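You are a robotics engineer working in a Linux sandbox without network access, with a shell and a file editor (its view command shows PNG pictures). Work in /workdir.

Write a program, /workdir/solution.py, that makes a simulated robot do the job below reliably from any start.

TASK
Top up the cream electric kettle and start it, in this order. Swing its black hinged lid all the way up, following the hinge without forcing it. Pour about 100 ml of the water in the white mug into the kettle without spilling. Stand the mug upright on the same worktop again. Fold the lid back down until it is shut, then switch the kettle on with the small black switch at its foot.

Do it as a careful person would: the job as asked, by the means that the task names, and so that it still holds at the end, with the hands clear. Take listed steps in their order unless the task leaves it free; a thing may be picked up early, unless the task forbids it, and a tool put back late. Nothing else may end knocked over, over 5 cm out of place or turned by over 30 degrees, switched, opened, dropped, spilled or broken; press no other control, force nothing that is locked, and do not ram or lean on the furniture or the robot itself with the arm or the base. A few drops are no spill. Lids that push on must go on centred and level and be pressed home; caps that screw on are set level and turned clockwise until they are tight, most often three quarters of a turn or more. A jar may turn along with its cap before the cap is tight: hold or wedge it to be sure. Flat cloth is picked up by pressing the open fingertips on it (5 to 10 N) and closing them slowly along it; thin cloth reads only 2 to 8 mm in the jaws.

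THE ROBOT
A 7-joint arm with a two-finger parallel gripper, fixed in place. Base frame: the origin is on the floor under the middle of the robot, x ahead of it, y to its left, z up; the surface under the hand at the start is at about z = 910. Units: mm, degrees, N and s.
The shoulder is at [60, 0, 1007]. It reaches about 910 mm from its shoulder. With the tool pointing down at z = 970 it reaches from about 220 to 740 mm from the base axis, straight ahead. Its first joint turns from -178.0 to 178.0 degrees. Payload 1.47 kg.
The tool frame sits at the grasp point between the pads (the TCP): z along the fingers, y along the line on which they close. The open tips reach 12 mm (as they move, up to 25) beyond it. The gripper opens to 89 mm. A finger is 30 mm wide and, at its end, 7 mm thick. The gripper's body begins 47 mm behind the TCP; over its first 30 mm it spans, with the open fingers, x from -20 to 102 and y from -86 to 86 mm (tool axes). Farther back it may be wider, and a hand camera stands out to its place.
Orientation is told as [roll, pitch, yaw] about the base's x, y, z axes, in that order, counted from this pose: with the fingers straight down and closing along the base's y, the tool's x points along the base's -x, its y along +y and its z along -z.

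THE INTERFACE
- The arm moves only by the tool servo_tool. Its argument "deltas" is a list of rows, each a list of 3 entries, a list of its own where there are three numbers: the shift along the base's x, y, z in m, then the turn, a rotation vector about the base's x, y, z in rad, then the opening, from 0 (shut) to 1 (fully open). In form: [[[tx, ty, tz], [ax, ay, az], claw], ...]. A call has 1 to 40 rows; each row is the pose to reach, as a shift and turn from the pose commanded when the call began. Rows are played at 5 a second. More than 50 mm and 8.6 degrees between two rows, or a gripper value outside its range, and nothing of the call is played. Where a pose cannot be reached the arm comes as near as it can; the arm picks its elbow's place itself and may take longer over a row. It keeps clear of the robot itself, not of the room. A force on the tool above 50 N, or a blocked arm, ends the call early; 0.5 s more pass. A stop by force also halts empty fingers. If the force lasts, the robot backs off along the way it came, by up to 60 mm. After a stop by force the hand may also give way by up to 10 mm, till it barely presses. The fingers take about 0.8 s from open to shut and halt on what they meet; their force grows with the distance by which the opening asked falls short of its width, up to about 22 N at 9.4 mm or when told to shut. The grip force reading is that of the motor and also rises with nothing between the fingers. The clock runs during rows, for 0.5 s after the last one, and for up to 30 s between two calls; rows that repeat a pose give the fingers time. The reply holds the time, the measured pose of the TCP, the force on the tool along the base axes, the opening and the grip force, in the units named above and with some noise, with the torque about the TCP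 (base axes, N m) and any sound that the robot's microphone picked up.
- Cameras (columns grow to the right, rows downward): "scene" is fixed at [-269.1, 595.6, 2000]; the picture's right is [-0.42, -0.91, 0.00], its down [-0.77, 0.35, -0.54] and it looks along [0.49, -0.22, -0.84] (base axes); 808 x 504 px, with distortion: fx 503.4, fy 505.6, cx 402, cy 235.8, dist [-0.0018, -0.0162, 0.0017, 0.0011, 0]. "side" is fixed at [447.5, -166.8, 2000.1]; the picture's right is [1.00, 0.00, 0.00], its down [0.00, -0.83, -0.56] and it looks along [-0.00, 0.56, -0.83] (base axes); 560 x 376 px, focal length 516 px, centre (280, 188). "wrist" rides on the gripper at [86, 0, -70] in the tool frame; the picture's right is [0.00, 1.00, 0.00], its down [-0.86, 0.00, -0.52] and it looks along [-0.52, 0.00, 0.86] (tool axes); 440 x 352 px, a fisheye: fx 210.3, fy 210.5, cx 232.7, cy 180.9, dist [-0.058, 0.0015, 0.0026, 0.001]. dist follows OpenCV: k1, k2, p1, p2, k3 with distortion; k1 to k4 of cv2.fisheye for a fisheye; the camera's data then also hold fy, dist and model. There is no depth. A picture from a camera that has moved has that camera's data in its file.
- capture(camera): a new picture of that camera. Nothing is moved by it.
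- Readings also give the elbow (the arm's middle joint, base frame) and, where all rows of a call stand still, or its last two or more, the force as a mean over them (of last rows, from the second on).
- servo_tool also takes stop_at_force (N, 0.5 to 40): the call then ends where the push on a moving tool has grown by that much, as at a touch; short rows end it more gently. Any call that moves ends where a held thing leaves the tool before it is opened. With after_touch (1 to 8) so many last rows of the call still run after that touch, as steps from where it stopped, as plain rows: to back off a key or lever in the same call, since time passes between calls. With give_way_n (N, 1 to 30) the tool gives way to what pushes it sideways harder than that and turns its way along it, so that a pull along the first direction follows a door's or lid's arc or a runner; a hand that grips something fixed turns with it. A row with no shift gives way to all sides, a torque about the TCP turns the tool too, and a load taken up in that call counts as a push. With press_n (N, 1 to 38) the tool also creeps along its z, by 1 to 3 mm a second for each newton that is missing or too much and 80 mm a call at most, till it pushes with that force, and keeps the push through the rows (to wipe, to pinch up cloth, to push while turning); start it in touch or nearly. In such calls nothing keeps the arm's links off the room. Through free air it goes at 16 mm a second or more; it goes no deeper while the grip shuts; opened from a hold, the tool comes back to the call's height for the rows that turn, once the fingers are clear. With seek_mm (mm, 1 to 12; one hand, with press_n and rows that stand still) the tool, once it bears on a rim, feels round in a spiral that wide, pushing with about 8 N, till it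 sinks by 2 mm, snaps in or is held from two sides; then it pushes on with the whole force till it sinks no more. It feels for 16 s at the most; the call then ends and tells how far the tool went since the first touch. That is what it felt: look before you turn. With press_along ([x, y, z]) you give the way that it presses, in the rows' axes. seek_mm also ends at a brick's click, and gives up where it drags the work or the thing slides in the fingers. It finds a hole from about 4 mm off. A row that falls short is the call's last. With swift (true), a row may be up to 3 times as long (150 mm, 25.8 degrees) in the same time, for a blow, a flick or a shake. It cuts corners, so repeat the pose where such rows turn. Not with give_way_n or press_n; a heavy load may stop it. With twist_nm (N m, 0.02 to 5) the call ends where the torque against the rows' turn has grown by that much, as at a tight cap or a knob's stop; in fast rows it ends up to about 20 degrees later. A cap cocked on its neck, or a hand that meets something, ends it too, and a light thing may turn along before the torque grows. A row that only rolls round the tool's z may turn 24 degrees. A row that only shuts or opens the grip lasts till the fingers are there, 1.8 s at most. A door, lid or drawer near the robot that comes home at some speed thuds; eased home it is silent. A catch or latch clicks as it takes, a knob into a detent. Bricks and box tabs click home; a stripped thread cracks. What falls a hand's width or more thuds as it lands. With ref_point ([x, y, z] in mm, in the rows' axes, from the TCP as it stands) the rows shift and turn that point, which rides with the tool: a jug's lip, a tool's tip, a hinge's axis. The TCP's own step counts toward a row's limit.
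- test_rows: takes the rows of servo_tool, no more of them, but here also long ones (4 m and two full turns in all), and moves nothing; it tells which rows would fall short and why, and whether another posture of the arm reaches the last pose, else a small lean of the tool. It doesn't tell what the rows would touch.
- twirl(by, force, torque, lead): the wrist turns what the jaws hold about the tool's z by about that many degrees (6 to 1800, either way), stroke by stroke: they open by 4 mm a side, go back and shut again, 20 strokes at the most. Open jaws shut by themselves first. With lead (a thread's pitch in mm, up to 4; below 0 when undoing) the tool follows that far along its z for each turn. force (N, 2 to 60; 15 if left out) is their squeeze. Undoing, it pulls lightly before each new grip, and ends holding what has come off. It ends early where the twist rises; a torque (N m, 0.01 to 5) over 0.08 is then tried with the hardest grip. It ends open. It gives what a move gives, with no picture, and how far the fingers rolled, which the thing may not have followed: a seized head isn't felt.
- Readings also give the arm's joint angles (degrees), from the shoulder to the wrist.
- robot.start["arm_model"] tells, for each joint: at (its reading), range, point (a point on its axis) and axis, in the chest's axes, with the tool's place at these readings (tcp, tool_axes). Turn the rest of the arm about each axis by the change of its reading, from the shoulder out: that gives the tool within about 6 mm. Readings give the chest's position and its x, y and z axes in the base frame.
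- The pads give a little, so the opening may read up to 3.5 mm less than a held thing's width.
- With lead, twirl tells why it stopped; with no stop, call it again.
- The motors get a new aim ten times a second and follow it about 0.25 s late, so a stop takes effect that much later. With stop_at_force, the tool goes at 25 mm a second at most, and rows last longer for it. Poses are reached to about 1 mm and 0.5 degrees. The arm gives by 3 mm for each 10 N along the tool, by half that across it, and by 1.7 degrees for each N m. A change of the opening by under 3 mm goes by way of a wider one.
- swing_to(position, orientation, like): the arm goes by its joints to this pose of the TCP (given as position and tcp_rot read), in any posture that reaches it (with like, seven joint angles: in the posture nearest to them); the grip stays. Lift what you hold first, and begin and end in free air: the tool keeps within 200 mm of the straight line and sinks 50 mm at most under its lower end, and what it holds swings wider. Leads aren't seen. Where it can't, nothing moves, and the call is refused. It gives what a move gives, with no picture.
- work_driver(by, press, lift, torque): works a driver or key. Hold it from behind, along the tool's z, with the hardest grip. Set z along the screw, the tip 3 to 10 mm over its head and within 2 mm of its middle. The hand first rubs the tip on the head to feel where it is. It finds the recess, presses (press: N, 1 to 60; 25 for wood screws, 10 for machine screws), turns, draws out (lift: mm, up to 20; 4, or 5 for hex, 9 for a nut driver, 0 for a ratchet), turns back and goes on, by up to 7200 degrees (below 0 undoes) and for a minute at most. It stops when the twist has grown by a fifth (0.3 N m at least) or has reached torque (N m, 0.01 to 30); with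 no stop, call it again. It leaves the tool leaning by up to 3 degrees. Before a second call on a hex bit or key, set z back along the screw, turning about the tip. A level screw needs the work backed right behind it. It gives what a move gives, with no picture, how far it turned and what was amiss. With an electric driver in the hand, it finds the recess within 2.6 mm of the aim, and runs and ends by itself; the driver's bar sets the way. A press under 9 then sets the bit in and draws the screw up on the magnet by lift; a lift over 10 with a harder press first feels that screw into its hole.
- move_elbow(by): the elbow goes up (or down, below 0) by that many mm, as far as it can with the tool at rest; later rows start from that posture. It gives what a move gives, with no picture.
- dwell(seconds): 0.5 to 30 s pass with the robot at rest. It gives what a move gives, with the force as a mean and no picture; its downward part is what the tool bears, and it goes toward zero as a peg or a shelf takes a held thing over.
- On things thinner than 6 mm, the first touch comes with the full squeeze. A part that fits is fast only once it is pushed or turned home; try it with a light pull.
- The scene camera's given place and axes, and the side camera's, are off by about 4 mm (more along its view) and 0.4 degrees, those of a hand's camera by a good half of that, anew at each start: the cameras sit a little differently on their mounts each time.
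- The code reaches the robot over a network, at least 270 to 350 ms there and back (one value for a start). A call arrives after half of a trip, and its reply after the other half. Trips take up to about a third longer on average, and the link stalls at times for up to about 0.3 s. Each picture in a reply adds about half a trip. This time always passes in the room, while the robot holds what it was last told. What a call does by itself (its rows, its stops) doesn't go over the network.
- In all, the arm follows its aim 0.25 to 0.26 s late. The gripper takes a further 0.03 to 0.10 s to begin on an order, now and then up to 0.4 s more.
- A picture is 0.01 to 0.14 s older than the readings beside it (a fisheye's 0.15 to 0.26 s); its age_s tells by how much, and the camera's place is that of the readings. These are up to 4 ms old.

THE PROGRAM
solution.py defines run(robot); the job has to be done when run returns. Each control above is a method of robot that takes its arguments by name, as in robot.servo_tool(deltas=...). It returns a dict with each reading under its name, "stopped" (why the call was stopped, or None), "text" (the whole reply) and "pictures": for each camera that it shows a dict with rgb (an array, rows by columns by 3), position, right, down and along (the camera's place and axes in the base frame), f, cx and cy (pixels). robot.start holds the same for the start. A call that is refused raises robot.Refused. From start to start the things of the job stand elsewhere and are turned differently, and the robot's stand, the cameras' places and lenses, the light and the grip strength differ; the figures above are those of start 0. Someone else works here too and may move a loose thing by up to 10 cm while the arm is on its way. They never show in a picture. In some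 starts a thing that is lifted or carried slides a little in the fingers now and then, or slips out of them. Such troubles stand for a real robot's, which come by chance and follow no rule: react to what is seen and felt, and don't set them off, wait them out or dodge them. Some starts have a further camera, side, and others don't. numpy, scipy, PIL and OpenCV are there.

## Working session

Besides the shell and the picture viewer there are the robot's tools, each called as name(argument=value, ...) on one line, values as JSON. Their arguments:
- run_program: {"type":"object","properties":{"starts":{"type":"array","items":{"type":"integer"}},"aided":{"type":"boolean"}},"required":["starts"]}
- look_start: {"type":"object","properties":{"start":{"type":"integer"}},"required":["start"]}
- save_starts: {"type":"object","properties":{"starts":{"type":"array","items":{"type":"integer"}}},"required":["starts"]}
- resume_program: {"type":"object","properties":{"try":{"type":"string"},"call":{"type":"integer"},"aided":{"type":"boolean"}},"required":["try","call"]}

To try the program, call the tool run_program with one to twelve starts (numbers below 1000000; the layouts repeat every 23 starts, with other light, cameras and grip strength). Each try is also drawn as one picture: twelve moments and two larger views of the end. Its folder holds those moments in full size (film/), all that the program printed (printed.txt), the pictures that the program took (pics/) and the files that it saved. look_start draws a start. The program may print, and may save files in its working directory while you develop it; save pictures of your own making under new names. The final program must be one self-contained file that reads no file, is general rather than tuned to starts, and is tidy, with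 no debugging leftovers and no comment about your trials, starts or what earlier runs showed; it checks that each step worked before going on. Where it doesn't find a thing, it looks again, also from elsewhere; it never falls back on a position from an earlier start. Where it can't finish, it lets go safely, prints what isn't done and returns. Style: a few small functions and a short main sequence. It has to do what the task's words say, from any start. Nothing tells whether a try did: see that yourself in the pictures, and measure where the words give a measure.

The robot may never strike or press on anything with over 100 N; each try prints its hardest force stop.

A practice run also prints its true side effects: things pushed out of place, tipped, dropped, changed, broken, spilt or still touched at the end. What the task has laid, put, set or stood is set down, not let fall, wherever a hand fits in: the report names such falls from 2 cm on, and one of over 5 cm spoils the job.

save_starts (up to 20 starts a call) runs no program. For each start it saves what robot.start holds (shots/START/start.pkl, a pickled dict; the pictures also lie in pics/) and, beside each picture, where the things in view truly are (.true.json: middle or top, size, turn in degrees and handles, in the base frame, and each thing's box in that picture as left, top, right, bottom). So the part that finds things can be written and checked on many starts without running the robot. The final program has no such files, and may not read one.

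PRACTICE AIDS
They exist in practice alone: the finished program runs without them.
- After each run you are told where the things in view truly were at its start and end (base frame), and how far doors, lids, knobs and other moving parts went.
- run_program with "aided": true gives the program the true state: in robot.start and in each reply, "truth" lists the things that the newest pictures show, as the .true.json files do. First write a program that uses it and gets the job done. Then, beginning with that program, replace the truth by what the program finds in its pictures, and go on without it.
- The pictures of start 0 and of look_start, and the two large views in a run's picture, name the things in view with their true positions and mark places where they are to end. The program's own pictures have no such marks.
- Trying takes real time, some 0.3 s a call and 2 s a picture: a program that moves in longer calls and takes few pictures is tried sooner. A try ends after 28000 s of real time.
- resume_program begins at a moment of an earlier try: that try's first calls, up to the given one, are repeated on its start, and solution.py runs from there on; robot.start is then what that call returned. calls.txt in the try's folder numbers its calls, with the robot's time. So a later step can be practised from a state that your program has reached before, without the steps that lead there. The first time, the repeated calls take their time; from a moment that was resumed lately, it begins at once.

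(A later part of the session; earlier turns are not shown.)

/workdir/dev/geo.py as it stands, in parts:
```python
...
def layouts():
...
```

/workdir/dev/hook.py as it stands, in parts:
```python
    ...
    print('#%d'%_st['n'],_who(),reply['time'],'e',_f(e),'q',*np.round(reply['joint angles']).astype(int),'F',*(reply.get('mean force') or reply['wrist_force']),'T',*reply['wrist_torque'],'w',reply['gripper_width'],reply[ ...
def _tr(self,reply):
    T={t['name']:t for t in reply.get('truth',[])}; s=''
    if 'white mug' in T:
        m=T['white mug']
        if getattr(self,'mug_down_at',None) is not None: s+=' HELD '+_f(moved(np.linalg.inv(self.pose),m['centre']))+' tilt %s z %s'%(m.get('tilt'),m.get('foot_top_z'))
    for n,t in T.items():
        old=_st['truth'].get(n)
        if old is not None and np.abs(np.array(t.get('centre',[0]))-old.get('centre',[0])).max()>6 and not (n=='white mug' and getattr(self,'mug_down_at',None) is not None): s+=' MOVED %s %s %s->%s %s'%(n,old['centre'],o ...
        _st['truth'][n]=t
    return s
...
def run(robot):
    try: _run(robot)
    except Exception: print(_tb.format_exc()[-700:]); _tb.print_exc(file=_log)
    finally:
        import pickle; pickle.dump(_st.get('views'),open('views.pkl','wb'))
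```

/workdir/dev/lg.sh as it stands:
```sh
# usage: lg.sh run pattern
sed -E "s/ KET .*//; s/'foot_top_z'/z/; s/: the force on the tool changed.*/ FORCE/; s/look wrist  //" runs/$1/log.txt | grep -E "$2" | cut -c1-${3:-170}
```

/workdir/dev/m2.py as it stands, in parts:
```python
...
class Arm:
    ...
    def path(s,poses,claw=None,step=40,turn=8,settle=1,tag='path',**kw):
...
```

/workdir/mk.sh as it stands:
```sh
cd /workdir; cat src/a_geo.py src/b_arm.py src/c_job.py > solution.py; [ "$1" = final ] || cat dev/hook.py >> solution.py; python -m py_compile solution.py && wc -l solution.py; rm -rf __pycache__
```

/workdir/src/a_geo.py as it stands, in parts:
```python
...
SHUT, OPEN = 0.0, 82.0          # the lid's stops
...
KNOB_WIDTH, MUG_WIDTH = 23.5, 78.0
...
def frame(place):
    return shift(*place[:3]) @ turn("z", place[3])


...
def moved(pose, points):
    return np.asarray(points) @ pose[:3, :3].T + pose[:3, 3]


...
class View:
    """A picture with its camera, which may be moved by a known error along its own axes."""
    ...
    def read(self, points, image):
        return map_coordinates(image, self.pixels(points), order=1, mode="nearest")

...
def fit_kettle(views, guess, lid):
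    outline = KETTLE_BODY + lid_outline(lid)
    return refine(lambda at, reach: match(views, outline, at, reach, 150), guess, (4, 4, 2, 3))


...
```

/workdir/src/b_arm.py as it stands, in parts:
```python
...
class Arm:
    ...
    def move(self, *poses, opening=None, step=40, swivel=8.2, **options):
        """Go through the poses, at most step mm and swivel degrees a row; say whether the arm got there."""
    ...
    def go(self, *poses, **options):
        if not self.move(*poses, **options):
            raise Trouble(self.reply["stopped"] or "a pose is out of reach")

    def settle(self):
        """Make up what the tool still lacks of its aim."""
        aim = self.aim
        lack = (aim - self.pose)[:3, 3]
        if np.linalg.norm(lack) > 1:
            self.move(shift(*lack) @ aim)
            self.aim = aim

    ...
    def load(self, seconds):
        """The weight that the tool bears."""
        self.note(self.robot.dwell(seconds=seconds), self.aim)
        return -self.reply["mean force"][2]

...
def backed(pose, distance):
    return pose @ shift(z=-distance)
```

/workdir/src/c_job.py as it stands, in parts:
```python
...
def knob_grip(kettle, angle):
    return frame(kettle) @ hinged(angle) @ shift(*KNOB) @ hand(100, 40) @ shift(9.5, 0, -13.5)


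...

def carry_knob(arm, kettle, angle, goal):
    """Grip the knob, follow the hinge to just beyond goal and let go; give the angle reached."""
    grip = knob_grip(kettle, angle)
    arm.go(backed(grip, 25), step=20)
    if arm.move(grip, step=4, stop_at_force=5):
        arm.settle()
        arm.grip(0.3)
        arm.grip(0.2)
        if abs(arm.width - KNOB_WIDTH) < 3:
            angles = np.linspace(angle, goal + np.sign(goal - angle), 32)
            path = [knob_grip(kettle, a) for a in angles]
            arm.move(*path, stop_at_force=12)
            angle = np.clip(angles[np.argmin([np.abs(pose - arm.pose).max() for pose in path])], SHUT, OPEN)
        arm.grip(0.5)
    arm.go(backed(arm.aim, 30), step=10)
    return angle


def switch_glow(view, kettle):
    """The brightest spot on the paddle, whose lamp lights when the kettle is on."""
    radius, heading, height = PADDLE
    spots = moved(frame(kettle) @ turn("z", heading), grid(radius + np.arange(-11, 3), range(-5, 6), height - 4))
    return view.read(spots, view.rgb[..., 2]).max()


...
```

run_program(starts=[100,101,102,103,104,105,106,107], aided=true)

```text
start 100: the program ran to its end; ended at 31 s after 14 calls; force stops 0; side effects: electric kettle lid is still touched; picture: runs/018_start100/film.png
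truly, at the start (base frame, mm): kettle lid middle [534.0, 569.0, 1125.0], turned to -0.0 degrees (shut 0.0, open 82.0); white mug middle [305.0, 319.0, 957.0], turned -103.0 degrees; kettle middle [554.0, 549.0, 1024.0], turned -45.0 degrees; right wash counter worktop top [396.0, 577.0, 910.0], turned -45.0 degrees; kettle switch middle [503.0, 464.0, 948.0], turned to 0.0 degrees (shut 0.0, open 14.0)
truly, at the end (base frame, mm): kettle lid middle [568.0, 536.0, 1182.0], turned to 80.3 degrees (shut 0.0, open 82.0); white mug middle [305.0, 319.0, 957.0], turned -103.0 degrees; kettle middle [553.0, 550.0, 1024.0], turned -45.0 degrees; right wash counter worktop top [396.0, 577.0, 910.0], turned -45.0 degrees; kettle switch middle [502.0, 464.0, 948.0], turned to 0.0 degrees (shut 0.0, open 14.0); lid middle [771.0, 502.0, 1017.0], turned -45.0 degrees; kettle base middle [531.0, 572.0, 921.0], turned -45.0 degrees; tea tin middle [771.0, 502.0, 966.0], turned -45.0 degrees; kettle plug middle [557.0, 840.0, 1090.0], turned -45.0 degrees; kettle base cord middle [538.0, 787.0, 949.0]; teaspoon middle [445.0, 262.0, 917.0], turned 45.0 degrees; teapot lid middle [370.0, 790.0, 1039.0], turned -45.0 degrees; teapot middle [367.0, 792.0, 969.0], turned -45.0 degrees
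truly, parts that move: kettle lid turns from 0 (shut) to 82 (open) degrees: -0 at the start, -0 to 80.3 on the way, 80.3 at the end; kettle switch turns from 0 (shut) to 14 (open) degrees: 0 at the start, 0 to 0 on the way, 0 at the end; top wash counter drawer slides from 0 (shut) to 475 (open) mm: 0 at the start, 0 to 0 on the way, 0 at the end
                                                                                                                                                           ~~~^^^^^^^^^^^^
  File "solution.py", line 693, in _tr
    if old is not None and np.abs(np.array(t.get('centre',[0]))-old.get('centre',[0])).max()>6 and not (n=='white mug' and getattr(self,'mug_down_at',None) is not None): s+=' MOVED %s %s %s->%s %s'%(n,old['centre'],old['yaw'],t['centre'],t['yaw'])
                                                                                                                                                                                                                       ~~~^^^^^^^
KeyError: 'yaw'

start 101: the program ran to its end; ended at 30 s after 14 calls; force stops 0; side effects: electric kettle lid is still touched; picture: runs/018_start101/film.png
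truly, at the start (base frame, mm): kettle lid middle [731.0, 24.0, 1125.0], turned to -0.0 degrees (shut 0.0, open 82.0); white mug middle [405.0, 54.0, 957.0], turned 128.0 degrees; kettle middle [730.0, -4.0, 1024.0], turned -90.0 degrees; right wash counter worktop top [638.0, 127.0, 910.0], turned -90.0 degrees; kettle switch middle [633.0, -28.0, 948.0], turned to 0.0 degrees (shut 0.0, open 14.0)
truly, at the end (base frame, mm): kettle lid middle [729.0, -23.0, 1183.0], turned to 81.8 degrees (shut 0.0, open 82.0); white mug middle [405.0, 54.0, 957.0], turned 128.0 degrees; kettle middle [729.0, -3.0, 1025.0], turned -90.0 degrees; right wash counter worktop top [638.0, 127.0, 910.0], turned -90.0 degrees; kettle switch middle [633.0, -27.0, 949.0], turned to 0.0 degrees (shut 0.0, open 14.0); lid middle [850.0, -190.0, 1017.0], turned -90.0 degrees; kettle base middle [730.0, 28.0, 921.0], turned -90.0 degrees; tea tin middle [850.0, -190.0, 966.0], turned -90.0 degrees; kettle plug middle [938.0, 200.0, 1090.0], turned -90.0 degrees; kettle base cord middle [887.0, 175.0, 949.0]; teaspoon middle [450.0, -130.0, 917.0], turned 0.0 degrees; teapot lid middle [770.0, 296.0, 1039.0], turned -90.0 degrees; teapot middle [770.0, 300.0, 969.0], turned -90.0 degrees
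truly, parts that move: kettle lid turns from 0 (shut) to 82 (open) degrees: -0 at the start, -0 to 81.8 on the way, 81.8 at the end; kettle switch turns from 0 (shut) to 14 (open) degrees: 0 at the start, 0 to 0 on the way, 0 at the end; top wash counter drawer slides from 0 (shut) to 475 (open) mm: 0 at the start, 0 to 0 on the way, 0 at the end
                                                                                                                                                           ~~~^^^^^^^^^^^^
  File "solution.py", line 693, in _tr
    if old is not None and np.abs(np.array(t.get('centre',[0]))-old.get('centre',[0])).max()>6 and not (n=='white mug' and getattr(self,'mug_down_at',None) is not None): s+=' MOVED %s %s %s->%s %s'%(n,old['centre'],old['yaw'],t['centre'],t['yaw'])
                                                                                                                                                                                                                       ~~~^^^^^^^
KeyError: 'yaw'

start 102: the program ran to its end; ended at 29 s after 13 calls; force stops 0; side effects: electric kettle lid is still touched; picture: runs/018_start102/film.png
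truly, at the start (base frame, mm): kettle lid middle [534.0, 499.0, 1125.0], turned to -0.0 degrees (shut 0.0, open 82.0); white mug middle [377.0, 394.0, 957.0], turned 116.0 degrees; kettle middle [554.0, 479.0, 1024.0], turned -45.0 degrees; right wash counter worktop top [396.0, 506.0, 910.0], turned -45.0 degrees; kettle switch middle [503.0, 393.0, 948.0], turned to 0.0 degrees (shut 0.0, open 14.0)
truly, at the end (base frame, mm): kettle lid middle [568.0, 463.0, 1183.0], turned to 81.9 degrees (shut 0.0, open 82.0); white mug middle [377.0, 394.0, 957.0], turned 116.0 degrees; kettle middle [553.0, 478.0, 1024.0], turned -45.0 degrees; right wash counter worktop top [396.0, 506.0, 910.0], turned -45.0 degrees; kettle switch middle [501.0, 393.0, 948.0], turned to 0.0 degrees (shut 0.0, open 14.0); lid middle [771.0, 432.0, 1017.0], turned -45.0 degrees; kettle base middle [531.0, 501.0, 921.0], turned -45.0 degrees; tea tin middle [771.0, 432.0, 966.0], turned -45.0 degrees; kettle plug middle [557.0, 770.0, 1090.0], turned -45.0 degrees; kettle base cord middle [538.0, 716.0, 949.0]; teaspoon middle [445.0, 191.0, 917.0], turned 45.0 degrees; teapot lid middle [370.0, 719.0, 1039.0], turned -45.0 degrees; teapot middle [367.0, 721.0, 969.0], turned -45.0 degrees
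truly, parts that move: kettle lid turns from 0 (shut) to 82 (open) degrees: -0 at the start, -0 to 81.9 on the way, 81.9 at the end; kettle switch turns from 0 (shut) to 14 (open) degrees: 0 at the start, 0 to 0 on the way, 0 at the end; top wash counter drawer slides from 0 (shut) to 475 (open) mm: 0 at the start, 0 to 0 on the way, 0 at the end
                                                                                                                                                           ~~~^^^^^^^^^^^^
  File "solution.py", line 693, in _tr
    if old is not None and np.abs(np.array(t.get('centre',[0]))-old.get('centre',[0])).max()>6 and not (n=='white mug' and getattr(self,'mug_down_at',None) is not None): s+=' MOVED %s %s %s->%s %s'%(n,old['centre'],old['yaw'],t['centre'],t['yaw'])
                                                                                                                                                                                                                       ~~~^^^^^^^
KeyError: 'yaw'

start 103: the program ran to its end; ended at 28 s after 13 calls; force stops 0; side effects: electric kettle lid is still touched; picture: runs/018_start103/film.png
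truly, at the start (base frame, mm): kettle lid middle [605.0, 499.0, 1125.0], turned to -0.0 degrees (shut 0.0, open 82.0); white mug middle [479.0, 291.0, 957.0], turned -123.0 degrees; kettle middle [625.0, 479.0, 1024.0], turned -45.0 degrees; right wash counter worktop top [467.0, 506.0, 910.0], turned -45.0 degrees; kettle switch middle [573.0, 393.0, 948.0], turned to 0.0 degrees (shut 0.0, open 14.0)
truly, at the end (base frame, mm): kettle lid middle [638.0, 466.0, 1184.0], turned to 81.9 degrees (shut 0.0, open 82.0); white mug middle [479.0, 291.0, 957.0], turned -123.0 degrees; kettle middle [623.0, 480.0, 1025.0], turned -45.0 degrees; right wash counter worktop top [467.0, 506.0, 910.0], turned -45.0 degrees; kettle switch middle [573.0, 394.0, 950.0], turned to 0.0 degrees (shut 0.0, open 14.0); lid middle [841.0, 432.0, 1017.0], turned -45.0 degrees; kettle base middle [602.0, 501.0, 921.0], turned -45.0 degrees; tea tin middle [841.0, 432.0, 966.0], turned -45.0 degrees; kettle plug middle [628.0, 770.0, 1090.0], turned -45.0 degrees; kettle base cord middle [609.0, 716.0, 949.0]; teaspoon middle [516.0, 191.0, 917.0], turned 45.0 degrees; teapot lid middle [441.0, 719.0, 1039.0], turned -45.0 degrees; teapot middle [438.0, 721.0, 969.0], turned -45.0 degrees
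truly, parts that move: kettle lid turns from 0 (shut) to 82 (open) degrees: -0 at the start, -0 to 82 on the way, 81.9 at the end; kettle switch turns from 0 (shut) to 14 (open) degrees: 0 at the start, 0 to 0 on the way, 0 at the end; top wash counter drawer slides from 0 (shut) to 475 (open) mm: 0 at the start, 0 to 0 on the way, 0 at the end
                                                                                                                                                           ~~~^^^^^^^^^^^^
  File "solution.py", line 693, in _tr
    if old is not None and np.abs(np.array(t.get('centre',[0]))-old.get('centre',[0])).max()>6 and not (n=='white mug' and getattr(self,'mug_down_at',None) is not None): s+=' MOVED %s %s %s->%s %s'%(n,old['centre'],old['yaw'],t['centre'],t['yaw'])
                                                                                                                                                                                                                       ~~~^^^^^^^
KeyError: 'yaw'

start 104: the program ran to its end; ended at 30 s after 13 calls; force stops 0; side effects: electric kettle lid is still touched; picture: runs/018_start104/film.png
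truly, at the start (base frame, mm): kettle lid middle [499.0, 463.0, 1125.0], turned to -0.0 degrees (shut 0.0, open 82.0); white mug middle [357.0, 365.0, 957.0], turned 27.0 degrees; kettle middle [518.0, 443.0, 1024.0], turned -45.0 degrees; right wash counter worktop top [361.0, 471.0, 910.0], turned -45.0 degrees; kettle switch middle [467.0, 358.0, 948.0], turned to 0.0 degrees (shut 0.0, open 14.0); teaspoon middle [410.0, 156.0, 917.0], turned 45.0 degrees
truly, at the end (base frame, mm): kettle lid middle [533.0, 430.0, 1183.0], turned to 82.0 degrees (shut 0.0, open 82.0); white mug middle [357.0, 365.0, 957.0], turned 27.0 degrees; kettle middle [518.0, 444.0, 1024.0], turned -45.0 degrees; right wash counter worktop top [361.0, 471.0, 910.0], turned -45.0 degrees; kettle switch middle [467.0, 358.0, 949.0], turned to 0.0 degrees (shut 0.0, open 14.0); lid middle [735.0, 396.0, 1017.0], turned -45.0 degrees; kettle base middle [496.0, 466.0, 921.0], turned -45.0 degrees; tea tin middle [735.0, 396.0, 966.0], turned -45.0 degrees; kettle plug middle [522.0, 734.0, 1090.0], turned -45.0 degrees; kettle base cord middle [503.0, 681.0, 949.0]; teaspoon middle [410.0, 156.0, 917.0], turned 45.0 degrees; teapot lid middle [335.0, 683.0, 1039.0], turned -45.0 degrees; teapot middle [332.0, 686.0, 969.0], turned -45.0 degrees
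truly, parts that move: kettle lid turns from 0 (shut) to 82 (open) degrees: -0 at the start, -0 to 82 on the way, 82 at the end; kettle switch turns from 0 (shut) to 14 (open) degrees: 0 at the start, 0 to 0 on the way, 0 at the end; top wash counter drawer slides from 0 (shut) to 475 (open) mm: 0 at the start, 0 to 0 on the way, 0 at the end
                                                                                                                                                           ~~~^^^^^^^^^^^^
  File "solution.py", line 693, in _tr
    if old is not None and np.abs(np.array(t.get('centre',[0]))-old.get('centre',[0])).max()>6 and not (n=='white mug' and getattr(self,'mug_down_at',None) is not None): s+=' MOVED %s %s %s->%s %s'%(n,old['centre'],old['yaw'],t['centre'],t['yaw'])
                                                                                                                                                                                                                       ~~~^^^^^^^
KeyError: 'yaw'

start 105: the program ran to its end; ended at 31 s after 14 calls; force stops 0; side effects: electric kettle lid is still touched; picture: runs/018_start105/film.png
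truly, at the start (base frame, mm): kettle lid middle [534.0, 569.0, 1125.0], turned to -0.0 degrees (shut 0.0, open 82.0); white mug middle [342.0, 347.0, 957.0], turned 153.0 degrees; kettle middle [554.0, 549.0, 1024.0], turned -45.0 degrees; right wash counter worktop top [396.0, 577.0, 910.0], turned -45.0 degrees; kettle switch middle [503.0, 464.0, 948.0], turned to 0.0 degrees (shut 0.0, open 14.0); teaspoon middle [445.0, 262.0, 917.0], turned 45.0 degrees
truly, at the end (base frame, mm): kettle lid middle [567.0, 537.0, 1182.0], turned to 80.0 degrees (shut 0.0, open 82.0); white mug middle [342.0, 347.0, 957.0], turned 153.0 degrees; kettle middle [553.0, 550.0, 1024.0], turned -45.0 degrees; right wash counter worktop top [396.0, 577.0, 910.0], turned -45.0 degrees; kettle switch middle [503.0, 465.0, 948.0], turned to 0.0 degrees (shut 0.0, open 14.0); lid middle [771.0, 502.0, 1017.0], turned -45.0 degrees; kettle base middle [531.0, 572.0, 921.0], turned -45.0 degrees; tea tin middle [771.0, 502.0, 966.0], turned -45.0 degrees; kettle plug middle [557.0, 840.0, 1090.0], turned -45.0 degrees; kettle base cord middle [538.0, 787.0, 949.0]; teaspoon middle [445.0, 262.0, 917.0], turned 45.0 degrees; teapot lid middle [370.0, 790.0, 1039.0], turned -45.0 degrees; teapot middle [367.0, 792.0, 969.0], turned -45.0 degrees
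truly, parts that move: kettle lid turns from 0 (shut) to 82 (open) degrees: -0 at the start, -0 to 80 on the way, 80 at the end; kettle switch turns from 0 (shut) to 14 (open) degrees: 0 at the start, 0 to 0 on the way, 0 at the end; top wash counter drawer slides from 0 (shut) to 475 (open) mm: 0 at the start, 0 to 0 on the way, 0 at the end
                                                                                                                                                           ~~~^^^^^^^^^^^^
  File "solution.py", line 693, in _tr
    if old is not None and np.abs(np.array(t.get('centre',[0]))-old.get('centre',[0])).max()>6 and not (n=='white mug' and getattr(self,'mug_down_at',None) is not None): s+=' MOVED %s %s %s->%s %s'%(n,old['centre'],old['yaw'],t['centre'],t['yaw'])
                                                                                                                                                                                                                       ~~~^^^^^^^
KeyError: 'yaw'

start 106: the program ran to its end; ended at 29 s after 13 calls; force stops 0; side effects: electric kettle lid is still touched; picture: runs/018_start106/film.png
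truly, at the start (base frame, mm): kettle lid middle [499.0, 534.0, 1125.0], turned to -0.0 degrees (shut 0.0, open 82.0); white mug middle [331.0, 373.0, 957.0], turned -64.0 degrees; kettle middle [518.0, 514.0, 1024.0], turned -45.0 degrees; right wash counter worktop top [361.0, 541.0, 910.0], turned -45.0 degrees; kettle switch middle [467.0, 429.0, 948.0], turned to 0.0 degrees (shut 0.0, open 14.0)
truly, at the end (base frame, mm): kettle lid middle [533.0, 500.0, 1182.0], turned to 80.5 degrees (shut 0.0, open 82.0); white mug middle [331.0, 373.0, 957.0], turned -64.0 degrees; kettle middle [518.0, 514.0, 1024.0], turned -45.0 degrees; right wash counter worktop top [361.0, 541.0, 910.0], turned -45.0 degrees; kettle switch middle [467.0, 429.0, 948.0], turned to 0.0 degrees (shut 0.0, open 14.0); lid middle [735.0, 467.0, 1017.0], turned -45.0 degrees; kettle base middle [496.0, 536.0, 921.0], turned -45.0 degrees; tea tin middle [735.0, 467.0, 966.0], turned -45.0 degrees; kettle plug middle [522.0, 805.0, 1090.0], turned -45.0 degrees; kettle base cord middle [503.0, 752.0, 949.0]; teaspoon middle [410.0, 226.0, 917.0], turned 45.0 degrees; teapot lid middle [335.0, 754.0, 1039.0], turned -45.0 degrees; teapot middle [332.0, 757.0, 969.0], turned -45.0 degrees
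truly, parts that move: kettle lid turns from 0 (shut) to 82 (open) degrees: -0 at the start, -0 to 80.5 on the way, 80.5 at the end; kettle switch turns from 0 (shut) to 14 (open) degrees: 0 at the start, 0 to 0 on the way, 0 at the end; top wash counter drawer slides from 0 (shut) to 475 (open) mm: 0 at the start, 0 to 0 on the way, 0 at the end
                                                                                                                                                           ~~~^^^^^^^^^^^^
  File "solution.py", line 693, in _tr
    if old is not None and np.abs(np.array(t.get('centre',[0]))-old.get('centre',[0])).max()>6 and not (n=='white mug' and getattr(self,'mug_down_at',None) is not None): s+=' MOVED %s %s %s->%s %s'%(n,old['centre'],old['yaw'],t['centre'],t['yaw'])
                                                                                                                                                                                                                       ~~~^^^^^^^
KeyError: 'yaw'

start 107: the program ran to its end; ended at 31 s after 14 calls; force stops 0; side effects: electric kettle lid is still touched; picture: runs/018_start107/film.png
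truly, at the start (base frame, mm): kettle lid middle [570.0, 463.0, 1125.0], turned to -0.0 degrees (shut 0.0, open 82.0); white mug middle [422.0, 353.0, 957.0], turned 96.0 degrees; kettle middle [589.0, 443.0, 1024.0], turned -45.0 degrees; right wash counter worktop top [432.0, 471.0, 910.0], turned -45.0 degrees; kettle switch middle [538.0, 358.0, 948.0], turned to 0.0 degrees (shut 0.0, open 14.0)
truly, at the end (base frame, mm): kettle lid middle [604.0, 429.0, 1183.0], turned to 81.6 degrees (shut 0.0, open 82.0); white mug middle [422.0, 353.0, 957.0], turned 96.0 degrees; kettle middle [589.0, 443.0, 1024.0], turned -45.0 degrees; right wash counter worktop top [432.0, 471.0, 910.0], turned -45.0 degrees; kettle switch middle [538.0, 358.0, 948.0], turned to 0.0 degrees (shut 0.0, open 14.0); lid middle [806.0, 396.0, 1017.0], turned -45.0 degrees; kettle base middle [567.0, 466.0, 921.0], turned -45.0 degrees; tea tin middle [806.0, 396.0, 966.0], turned -45.0 degrees; kettle plug middle [592.0, 734.0, 1090.0], turned -45.0 degrees; kettle base cord middle [574.0, 681.0, 949.0]; teaspoon middle [481.0, 156.0, 917.0], turned 45.0 degrees; teapot lid middle [405.0, 684.0, 1039.0], turned -45.0 degrees; teapot middle [403.0, 686.0, 969.0], turned -45.0 degrees
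truly, parts that move: kettle lid turns from 0 (shut) to 82 (open) degrees: -0 at the start, -0 to 81.6 on the way, 81.6 at the end; kettle switch turns from 0 (shut) to 14 (open) degrees: 0 at the start, 0 to 0 on the way, 0 at the end; top wash counter drawer slides from 0 (shut) to 475 (open) mm: 0 at the start, 0 to 0 on the way, 0 at the end
                                                                                                                                                           ~~~^^^^^^^^^^^^
  File "solution.py", line 693, in _tr
    if old is not None and np.abs(np.array(t.get('centre',[0]))-old.get('centre',[0])).max()>6 and not (n=='white mug' and getattr(self,'mug_down_at',None) is not None): s+=' MOVED %s %s %s->%s %s'%(n,old['centre'],old['yaw'],t['centre'],t['yaw'])
                                                                                                                                                                                                                       ~~~^^^^^^^
KeyError: 'yaw'
```

```bash
cd /workdir && for s in 100 101 102 103 104 105 106 107; do echo == $s; grep -E "KET" runs/018_start$s/log.txt | tail -1 | sed 's/.*KET/KET/'; sh dev/lg.sh 018_start$s "fit_kettle|carry_knob" | tail -5; tail -2 runs/018_start$s/calls.txt | cut -c1-100; done
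```

```text
== 100
KET [531.7 571.3 910.0] -45.0
#11 carry_knob/settle 19.3 e [-0.1 -0.2 0.7] q 47 20 5 82 3 28 -6 F -1.3 -0.9 1.0 T 0.0 0.02 -0.04 w 44.0  
#12 carry_knob/grip 20.8 e [0.2 -1.3 0.3] q 47 20 5 82 3 28 -6 F 0.3 -0.4 -0.01 T -0.03 0.0 -0.03 w 27.3  
#13 carry_knob/grip 22.9 e [1.4 -2.7 0.7] q 48 20 4 83 3 28 -6 F 2.23 -0.68 0.18 T 0.03 0.0 0.07 w 23.6  
    angle = carry_knob(arm, kettle, expected, goal)
  File "solution.py", line 448, in carry_knob
13 22.9 s servo_tool
14 30.4 s servo_tool
== 101
KET [730.0 27.5 910.0] -90.0
#11 carry_knob/settle 18.9 e [0.2 0.1 -0.5] q 9 6 -6 101 15 24 -17 F 0.6 0.3 -0.1 T 0.01 0.03 0.01 w 44.0  
#12 carry_knob/grip 20.3 e [-0.1 -0.8 0.2] q 9 6 -6 101 14 24 -17 F -0.05 -0.56 -0.03 T -0.02 0.0 0.02 w 27.1  
#13 carry_knob/grip 21.9 e [0.3 -2.3 0.6] q 9 6 -6 101 14 24 -17 F 0.3 -2.04 -0.31 T 0.03 0.0 0.08 w 23.8  
    angle = carry_knob(arm, kettle, expected, goal)
  File "solution.py", line 448, in carry_knob
13 21.9 s servo_tool
14 29.4 s servo_tool
== 102
KET [531.7 501.3 910.0] -45.0
#10 swing_lid/carry_knob 18.0 e [0.5 0.3 0.0] q 49 9 -2 97 15 25 -18 F 0.3 -0.6 -0.7 T -0.01 -0.03 0.01 w 44.4  
#11 carry_knob/grip 19.4 e [0.5 0.2 -0.2] q 49 9 -2 97 15 25 -18 F 0.04 0.36 -0.09 T -0.01 0.02 -0.02 w 26.3  
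#12 carry_knob/grip 20.8 e [0.6 0.1 -0.2] q 49 9 -2 97 15 25 -18 F 0.36 -0.24 0.0 T 0.01 -0.01 0.03 w 23.4  
    angle = carry_knob(arm, kettle, expected, goal)
  File "solution.py", line 448, in carry_knob
12 20.8 s servo_tool
13 28.4 s servo_tool
== 103
KET [602.7 501.3 910.0] -45.0
#10 swing_lid/carry_knob 17.0 e [-0.2 -0.4 -0.3] q 46 20 -5 82 22 31 -27 F 0.5 -0.2 0.4 T 0.0 0.0 0.01 w 43.8  
#11 carry_knob/grip 18.4 e [-0.2 -0.7 -0.2] q 46 20 -5 82 22 31 -27 F 0.37 -0.14 -0.08 T 0.0 0.01 0.0 w 26.2  
#12 carry_knob/grip 20.3 e [0.6 -1.1 -0.4] q 46 20 -5 82 22 31 -27 F 1.82 -1.04 0.28 T -0.03 -0.05 0.05 w 23.3  
    angle = carry_knob(arm, kettle, expected, goal)
  File "solution.py", line 448, in carry_knob
12 20.3 s servo_tool
13 27.8 s servo_tool
== 104
KET [495.7 465.3 910.0] -45.0
#10 swing_lid/carry_knob 18.8 e [-0.1 -0.2 -0.1] q 54 -1 -6 109 15 23 -19 F 0.2 -0.7 -1.0 T 0.0 0.03 -0.03 w 43.8  
#11 carry_knob/grip 20.5 e [-0.1 -0.3 -0.2] q 54 -1 -6 109 15 23 -19 F -0.18 -0.26 -0.11 T 0.01 0.01 0.01 w 27.3  
#12 carry_knob/grip 22.0 e [0.5 -1.1 -0.3] q 54 -1 -6 109 15 23 -19 F 1.45 -0.5 -0.08 T 0.04 0.0 0.0 w 23.7  
    angle = carry_knob(arm, kettle, expected, goal)
  File "solution.py", line 448, in carry_knob
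12 22.0 s servo_tool
13 29.5 s servo_tool
== 105
KET [531.7 571.3 910.0] -45.0
#11 carry_knob/settle 20.0 e [-0.3 -0.3 -0.0] q 47 20 5 82 3 28 -6 F 0.1 -1.0 -0.4 T -0.01 -0.05 0.02 w 43.9  
#12 carry_knob/grip 21.6 e [0.7 -0.2 0.5] q 47 20 5 82 3 28 -6 F 0.42 -0.42 -0.09 T -0.02 -0.01 0.0 w 27.2  
#13 carry_knob/grip 23.1 e [2.0 -1.2 0.5] q 47 20 5 82 3 28 -6 F 1.83 -2.88 0.17 T -0.05 0.02 -0.16 w 23.5  
    angle = carry_knob(arm, kettle, expected, goal)
  File "solution.py", line 448, in carry_knob
13 23.1 s servo_tool
14 30.5 s servo_tool
== 106
KET [495.7 536.3 910.0] -45.0
#10 swing_lid/carry_knob 17.6 e [-0.6 0.2 0.4] q 50 10 1 96 6 24 -8 F -0.3 -0.6 -0.4 T -0.01 -0.03 -0.01 w 44.7  
#11 carry_knob/grip 19.2 e [-0.1 -0.3 0.3] q 50 10 1 96 6 24 -8 F 0.7 -0.53 -0.05 T 0.0 -0.01 -0.02 w 26.9  
#12 carry_knob/grip 21.2 e [1.2 -1.5 0.4] q 50 10 1 96 5 24 -7 F 2.73 -1.63 -0.04 T -0.01 0.01 0.05 w 23.8  
    angle = carry_knob(arm, kettle, expected, goal)
  File "solution.py", line 448, in carry_knob
12 21.2 s servo_tool
13 28.7 s servo_tool
== 107
KET [566.7 465.3 910.0] -45.0
#11 swing_lid/carry_knob 19.5 e [0.5 -0.1 -0.3] q 53 10 -12 96 25 28 -30 F 0.2 0.4 -0.1 T 0.01 -0.02 0.03 w 44.6  
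#12 carry_knob/grip 21.1 e [0.5 -0.1 -0.3] q 53 10 -12 96 25 28 -30 F 0.22 -0.23 -0.02 T -0.01 -0.02 -0.03 w 27.1  
#13 carry_knob/grip 23.3 e [1.3 -1.2 -0.2] q 53 10 -12 96 25 28 -30 F 2.28 -0.45 -0.03 T 0.0 0.01 0.06 w 23.6  
    angle = carry_knob(arm, kettle, expected, goal)
  File "solution.py", line 448, in carry_knob
13 23.3 s servo_tool
14 30.9 s servo_tool
```

```bash
cd /workdir && python - <<'EOF'
p='dev/hook.py'; s=open(p).read()
s=s.replace("def _tr(self,reply):\n","def _tr(self,reply):\n    try: return _tr2(self,reply)\n    except Exception as e: return 'ERR %r'%e\ndef _tr2(self,reply):\n")
s=s.replace("old['yaw']","old.get('yaw')").replace("t['centre'],t['yaw'])","t['centre'],t.get('yaw'))").replace("if old is not None and np.abs","if old is not None and n not in('kettle lid','kettle switch') and np.abs")
s=s.replace("print(_tb.format_exc()[-700:])","print(_tb.format_exc()[-200:])")
open(p,'w').write(s)
EOF
cat > dev/b3.py <<'EOF'
import sys,glob,pickle; sys.path.insert(0,'/workdir/dev'); sys.path.insert(0,'/workdir')
import numpy as np, solution as S, geo
np.set_printoptions(precision=1,suppress=True,linewidth=170)
LAY=geo.layouts()
for d in sorted(glob.glob('runs/018_*')):
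    s=int(d.split('start')[1]); kp,ky,_,_=LAY[s%23]; k=np.r_[kp,ky]; out=[]
    V=pickle.load(open(d+'/views.pkl','rb')); vs=[S.View(v[4],v[3]) for v in V[1:3]]
    def rel(f): return np.r_[S.moved(np.linalg.inv(S.frame(k)),f[:3]),f[3]-ky]
    a,sa=S.fit_kettle(vs[:1],k+[3,-2,0,1],0); b,sb=S.fit_kettle(vs[1:],a,0); c,sc=S.fit_kettle(vs,a,0)
    print(s,rel(a),'%.2f'%sa,rel(b),'%.2f'%sb,rel(c),V[1][3])
EOF
sh mk.sh final; python dev/b3.py
```

```text
668 solution.py
100 [-1.9 -0.9 -0.1  0. ] 0.19 [-2.6  0.3  1.4 -0.3] 0.20 [-2.4  0.3  0.1 -0.3] [-0.3  0.2  5.6]
101 [-1.2  0.2  0.2 -0. ] 0.21 [-2.3  0.7  1.3 -0.3] 0.23 [-2.1  0.7  0.6 -0.3] [ 0.1 -3.6  5.3]
102 [ 1.3 -2.3  0.3 -0.3] 0.30 [-0.1 -0.7  2.4 -0.6] 0.31 [ 1.  -0.8 -0.1 -0.4] [-0.2  1.8  2.1]
103 [-0.7 -2.1  0.9  0.3] 0.24 [-1.  -0.6  2.6  0. ] 0.28 [-0.8 -0.6  0.6  0.1] [-0.7  1.4  0.8]
104 [-0.6 -0.6 -0.4  0.4] 0.28 [-0.6  0.4  1.9  0.1] 0.29 [-0.6  0.5 -0.3  0.1] [0.5 2.2 2.2]
105 [-2.2  0.3  0.9  0. ] 0.28 [-2.6  1.1  2.3  0. ] 0.28 [-2.4  1.   1.   0. ] [ 3.8  0.9 -0.6]
106 [-1.9  0.3  0.5  0.4] 0.25 [-1.3  1.1  1.4  0.2] 0.25 [-1.5  1.   0.3  0.3] [-0.1  1.7  2.7]
107 [-2.  -0.6  0.2  0.3] 0.24 [-1.5  0.8  1.7  0. ] 0.27 [-1.9  0.9 -0.2 -0. ] [ 2.2  0.4 -2.9]
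```

```bash
cd /workdir && python - <<'EOF'
p='src/c_job.py'; s=open(p).read()
old=s[s.index("def carry_knob"):s.index("def switch_glow")]
new='''def follow_hinge(arm, kettle, angle, goal):
    """Carry the gripped knob to just beyond goal, in stretches; give the angle reached.

    The hinge is taken to lie off its measured place by as much as the knob draws the hand aside.
    """
    marks = np.linspace(angle, goal + 1.5 * np.sign(goal - angle), 6)
    for first, last in zip(marks, marks[1:]):
        jaws = arm.pose[:3, 1]
        kettle = kettle + np.r_[jaws * (jaws @ (arm.pose - arm.aim)[:3, 3]), 0]
        if not arm.move(*[knob_grip(kettle, a) for a in np.linspace(first, last, 7)], stop_at_force=10):
            break
    return min(np.arange(SHUT, OPEN + 1), key=lambda a: np.abs(knob_grip(kettle, a) - arm.pose).max())


def carry_knob(arm, kettle, angle, goal):
    """Grip the knob, swing the lid and let go; give the angle reached."""
    grip = knob_grip(kettle, angle)
    arm.go(backed(grip, 25), step=20)
    if arm.move(grip, step=4, stop_at_force=5):
        arm.settle()
        arm.grip(0.3)
        arm.grip(0.2)
        if abs(arm.width - KNOB_WIDTH) < 3:
            angle = follow_hinge(arm, kettle, angle, goal)
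        arm.grip(0.5)
    arm.go(backed(arm.aim, 30), step=10)
    return angle


'''
s=s.replace(old,new); open(p,'w').write(s)
EOF
sh mk.sh
```

```text
734 solution.py
```

run_program(starts=[100,101,102,103,104,105], aided=true)

```text
start 100: the program ran to its end; ended at 243 s after 104 calls; force stops 0; side effects: none; picture: runs/019_start100/film.png
truly, at the start (base frame, mm): kettle lid middle [534.0, 569.0, 1125.0], turned to -0.0 degrees (shut 0.0, open 82.0); white mug middle [305.0, 319.0, 957.0], turned -103.0 degrees; kettle middle [554.0, 549.0, 1024.0], turned -45.0 degrees; right wash counter worktop top [396.0, 577.0, 910.0], turned -45.0 degrees; kettle switch middle [503.0, 464.0, 948.0], turned to 0.0 degrees (shut 0.0, open 14.0)
truly, at the end (base frame, mm): kettle lid middle [534.0, 569.0, 1125.0], turned to -0.0 degrees (shut 0.0, open 82.0); white mug middle [372.0, 476.0, 957.0], turned 30.0 degrees; kettle middle [554.0, 549.0, 1024.0], turned -45.0 degrees; right wash counter worktop top [396.0, 577.0, 910.0], turned -45.0 degrees; kettle switch middle [503.0, 465.0, 939.0], turned to 14.0 degrees (shut 0.0, open 14.0); teaspoon middle [445.0, 262.0, 917.0], turned 45.0 degrees; striped dish cloth middle [172.0, 566.0, 911.0]; kettle base middle [532.0, 572.0, 921.0], turned -45.0 degrees
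truly, parts that move: kettle lid turns from 0 (shut) to 82 (open) degrees: -0 at the start, -0 to 82 on the way, -0 at the end; kettle switch turns from 0 (shut) to 14 (open) degrees: 0 at the start, 0 to 14 on the way, 14 at the end; top wash counter drawer slides from 0 (shut) to 475 (open) mm: 0 at the start, 0 to 0 on the way, 0 at the end; second wash counter drawer slides from 0 (shut) to 475 (open) mm: 0 at the start, 0 to 0 on the way, 0 at the end

start 101: the program ran to its end; ended at 227 s after 101 calls; force stops 0; side effects: none; picture: runs/019_start101/film.png
truly, at the start (base frame, mm): kettle lid middle [731.0, 24.0, 1125.0], turned to -0.0 degrees (shut 0.0, open 82.0); white mug middle [405.0, 54.0, 957.0], turned 128.0 degrees; kettle middle [730.0, -4.0, 1024.0], turned -90.0 degrees; right wash counter worktop top [638.0, 127.0, 910.0], turned -90.0 degrees; kettle switch middle [633.0, -28.0, 948.0], turned to 0.0 degrees (shut 0.0, open 14.0)
truly, at the end (base frame, mm): kettle lid middle [731.0, 24.0, 1125.0], turned to -0.0 degrees (shut 0.0, open 82.0); white mug middle [551.0, 75.0, 957.0], turned -17.0 degrees; kettle middle [730.0, -4.0, 1024.0], turned -90.0 degrees; right wash counter worktop top [638.0, 127.0, 910.0], turned -90.0 degrees; kettle switch middle [635.0, -27.0, 939.0], turned to 14.0 degrees (shut 0.0, open 14.0); teaspoon middle [450.0, -130.0, 917.0], turned 0.0 degrees; striped dish cloth middle [472.0, 278.0, 911.0]; kettle base middle [730.0, 28.0, 921.0], turned -90.0 degrees
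truly, parts that move: kettle lid turns from 0 (shut) to 82 (open) degrees: -0 at the start, -0 to 82 on the way, -0 at the end; kettle switch turns from 0 (shut) to 14 (open) degrees: 0 at the start, 0 to 14 on the way, 14 at the end; top wash counter drawer slides from 0 (shut) to 475 (open) mm: 0 at the start, 0 to 0 on the way, 0 at the end; second wash counter drawer slides from 0 (shut) to 475 (open) mm: 0 at the start, 0 to 0 on the way, 0 at the end

start 102: the program ran to its end; ended at 223 s after 99 calls; force stops 0; side effects: none; picture: runs/019_start102/film.png
truly, at the start (base frame, mm): kettle lid middle [534.0, 499.0, 1125.0], turned to -0.0 degrees (shut 0.0, open 82.0); white mug middle [377.0, 394.0, 957.0], turned 116.0 degrees; kettle middle [554.0, 479.0, 1024.0], turned -45.0 degrees; right wash counter worktop top [396.0, 506.0, 910.0], turned -45.0 degrees; kettle switch middle [503.0, 393.0, 948.0], turned to 0.0 degrees (shut 0.0, open 14.0)
truly, at the end (base frame, mm): kettle lid middle [534.0, 498.0, 1125.0], turned to -0.0 degrees (shut 0.0, open 82.0); white mug middle [373.0, 401.0, 957.0], turned 24.0 degrees; kettle middle [554.0, 478.0, 1024.0], turned -45.0 degrees; right wash counter worktop top [396.0, 506.0, 910.0], turned -45.0 degrees; kettle switch middle [503.0, 394.0, 939.0], turned to 14.0 degrees (shut 0.0, open 14.0); teaspoon middle [445.0, 191.0, 917.0], turned 45.0 degrees; kettle base middle [531.0, 501.0, 921.0], turned -45.0 degrees; striped dish cloth middle [172.0, 495.0, 911.0]
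truly, parts that move: kettle lid turns from 0 (shut) to 82 (open) degrees: -0 at the start, -0 to 82 on the way, -0 at the end; kettle switch turns from 0 (shut) to 14 (open) degrees: 0 at the start, 0 to 14 on the way, 14 at the end; top wash counter drawer slides from 0 (shut) to 475 (open) mm: 0 at the start, 0 to 0 on the way, 0 at the end; second wash counter drawer slides from 0 (shut) to 475 (open) mm: 0 at the start, 0 to 0 on the way, 0 at the end

start 103: the program ran to its end; ended at 246 s after 112 calls; force stops 0; side effects: none; picture: runs/019_start103/film.png
truly, at the start (base frame, mm): kettle lid middle [605.0, 499.0, 1125.0], turned to -0.0 degrees (shut 0.0, open 82.0); white mug middle [479.0, 291.0, 957.0], turned -123.0 degrees; kettle middle [625.0, 479.0, 1024.0], turned -45.0 degrees; right wash counter worktop top [467.0, 506.0, 910.0], turned -45.0 degrees; kettle switch middle [573.0, 393.0, 948.0], turned to 0.0 degrees (shut 0.0, open 14.0)
truly, at the end (base frame, mm): kettle lid middle [606.0, 499.0, 1125.0], turned to -0.0 degrees (shut 0.0, open 82.0); white mug middle [451.0, 404.0, 957.0], turned 29.0 degrees; kettle middle [625.0, 479.0, 1024.0], turned -45.0 degrees; right wash counter worktop top [467.0, 506.0, 910.0], turned -45.0 degrees; kettle switch middle [575.0, 395.0, 939.0], turned to 14.0 degrees (shut 0.0, open 14.0); teaspoon middle [516.0, 191.0, 917.0], turned 45.0 degrees; kettle base middle [602.0, 501.0, 921.0], turned -45.0 degrees; striped dish cloth middle [243.0, 495.0, 911.0]
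truly, parts that move: kettle lid turns from 0 (shut) to 82 (open) degrees: -0 at the start, -0 to 82 on the way, -0 at the end; kettle switch turns from 0 (shut) to 14 (open) degrees: 0 at the start, 0 to 14 on the way, 14 at the end; top wash counter drawer slides from 0 (shut) to 475 (open) mm: 0 at the start, 0 to 0 on the way, 0 at the end; second wash counter drawer slides from 0 (shut) to 475 (open) mm: 0 at the start, 0 to 0 on the way, 0 at the end

start 104: the program ran to its end; ended at 222 s after 99 calls; force stops 0; side effects: none; picture: runs/019_start104/film.png
truly, at the start (base frame, mm): kettle lid middle [499.0, 463.0, 1125.0], turned to -0.0 degrees (shut 0.0, open 82.0); white mug middle [357.0, 365.0, 957.0], turned 27.0 degrees; kettle middle [518.0, 443.0, 1024.0], turned -45.0 degrees; right wash counter worktop top [361.0, 471.0, 910.0], turned -45.0 degrees; kettle switch middle [467.0, 358.0, 948.0], turned to 0.0 degrees (shut 0.0, open 14.0); teaspoon middle [410.0, 156.0, 917.0], turned 45.0 degrees
truly, at the end (base frame, mm): kettle lid middle [499.0, 464.0, 1125.0], turned to -0.0 degrees (shut 0.0, open 82.0); white mug middle [334.0, 367.0, 957.0], turned 31.0 degrees; kettle middle [519.0, 443.0, 1024.0], turned -45.0 degrees; right wash counter worktop top [361.0, 471.0, 910.0], turned -45.0 degrees; kettle switch middle [468.0, 359.0, 939.0], turned to 14.0 degrees (shut 0.0, open 14.0); teaspoon middle [410.0, 156.0, 917.0], turned 45.0 degrees; striped dish cloth middle [137.0, 460.0, 911.0]; kettle base middle [496.0, 466.0, 921.0], turned -45.0 degrees
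truly, parts that move: kettle lid turns from 0 (shut) to 82 (open) degrees: -0 at the start, -0 to 82 on the way, -0 at the end; kettle switch turns from 0 (shut) to 14 (open) degrees: 0 at the start, 0 to 14 on the way, 14 at the end; top wash counter drawer slides from 0 (shut) to 475 (open) mm: 0 at the start, 0 to 0 on the way, 0 at the end; second wash counter drawer slides from 0 (shut) to 475 (open) mm: 0 at the start, 0 to 0 on the way, 0 at the end

start 105: the program ran to its end; ended at 116 s after 55 calls; force stops 0; side effects: clean mug is still touched; picture: runs/019_start105/film.png
truly, at the start (base frame, mm): kettle lid middle [534.0, 569.0, 1125.0], turned to -0.0 degrees (shut 0.0, open 82.0); white mug middle [342.0, 347.0, 957.0], turned 153.0 degrees; kettle middle [554.0, 549.0, 1024.0], turned -45.0 degrees; right wash counter worktop top [396.0, 577.0, 910.0], turned -45.0 degrees; kettle switch middle [503.0, 464.0, 948.0], turned to 0.0 degrees (shut 0.0, open 14.0); teaspoon middle [445.0, 262.0, 917.0], turned 45.0 degrees
truly, at the end (base frame, mm): kettle lid middle [570.0, 534.0, 1182.0], turned to 81.9 degrees (shut 0.0, open 82.0); white mug middle [469.0, 599.0, 1205.0], turned 0.0 degrees; kettle middle [554.0, 549.0, 1024.0], turned -44.0 degrees; right wash counter worktop top [396.0, 577.0, 910.0], turned -45.0 degrees; kettle switch middle [504.0, 464.0, 948.0], turned to 0.0 degrees (shut 0.0, open 14.0); teapot lid middle [370.0, 790.0, 1039.0], turned -45.0 degrees; kettle plug middle [557.0, 840.0, 1090.0], turned -45.0 degrees; kettle base middle [532.0, 572.0, 921.0], turned -45.0 degrees; teapot middle [367.0, 792.0, 969.0], turned -45.0 degrees; kettle base cord middle [538.0, 787.0, 949.0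]; lid middle [771.0, 502.0, 1017.0], turned -45.0 degrees; striped dish cloth middle [172.0, 566.0, 911.0]; tea tin middle [771.0, 502.0, 966.0], turned -45.0 degrees; teaspoon middle [445.0, 262.0, 917.0], turned 45.0 degrees
truly, parts that move: kettle lid turns from 0 (shut) to 82 (open) degrees: -0 at the start, -0 to 82 on the way, 81.9 at the end; kettle switch turns from 0 (shut) to 14 (open) degrees: 0 at the start, 0 to 0 on the way, 0 at the end; top wash counter drawer slides from 0 (shut) to 475 (open) mm: 0 at the start, 0 to 0 on the way, 0 at the end; second wash counter drawer slides from 0 (shut) to 475 (open) mm: 0 at the start, 0 to 0 on the way, 0 at the end
^^^^^^^^^^^^^^^^^^^^^^^^^^^^^^^^^^^^^^^^^^^^^^^^^
  File "solution.py", line 295, in go
    raise Trouble(self.reply["stopped"] or "a pose is out of reach")
<run_path>.Trouble: a pose is out of reach
```

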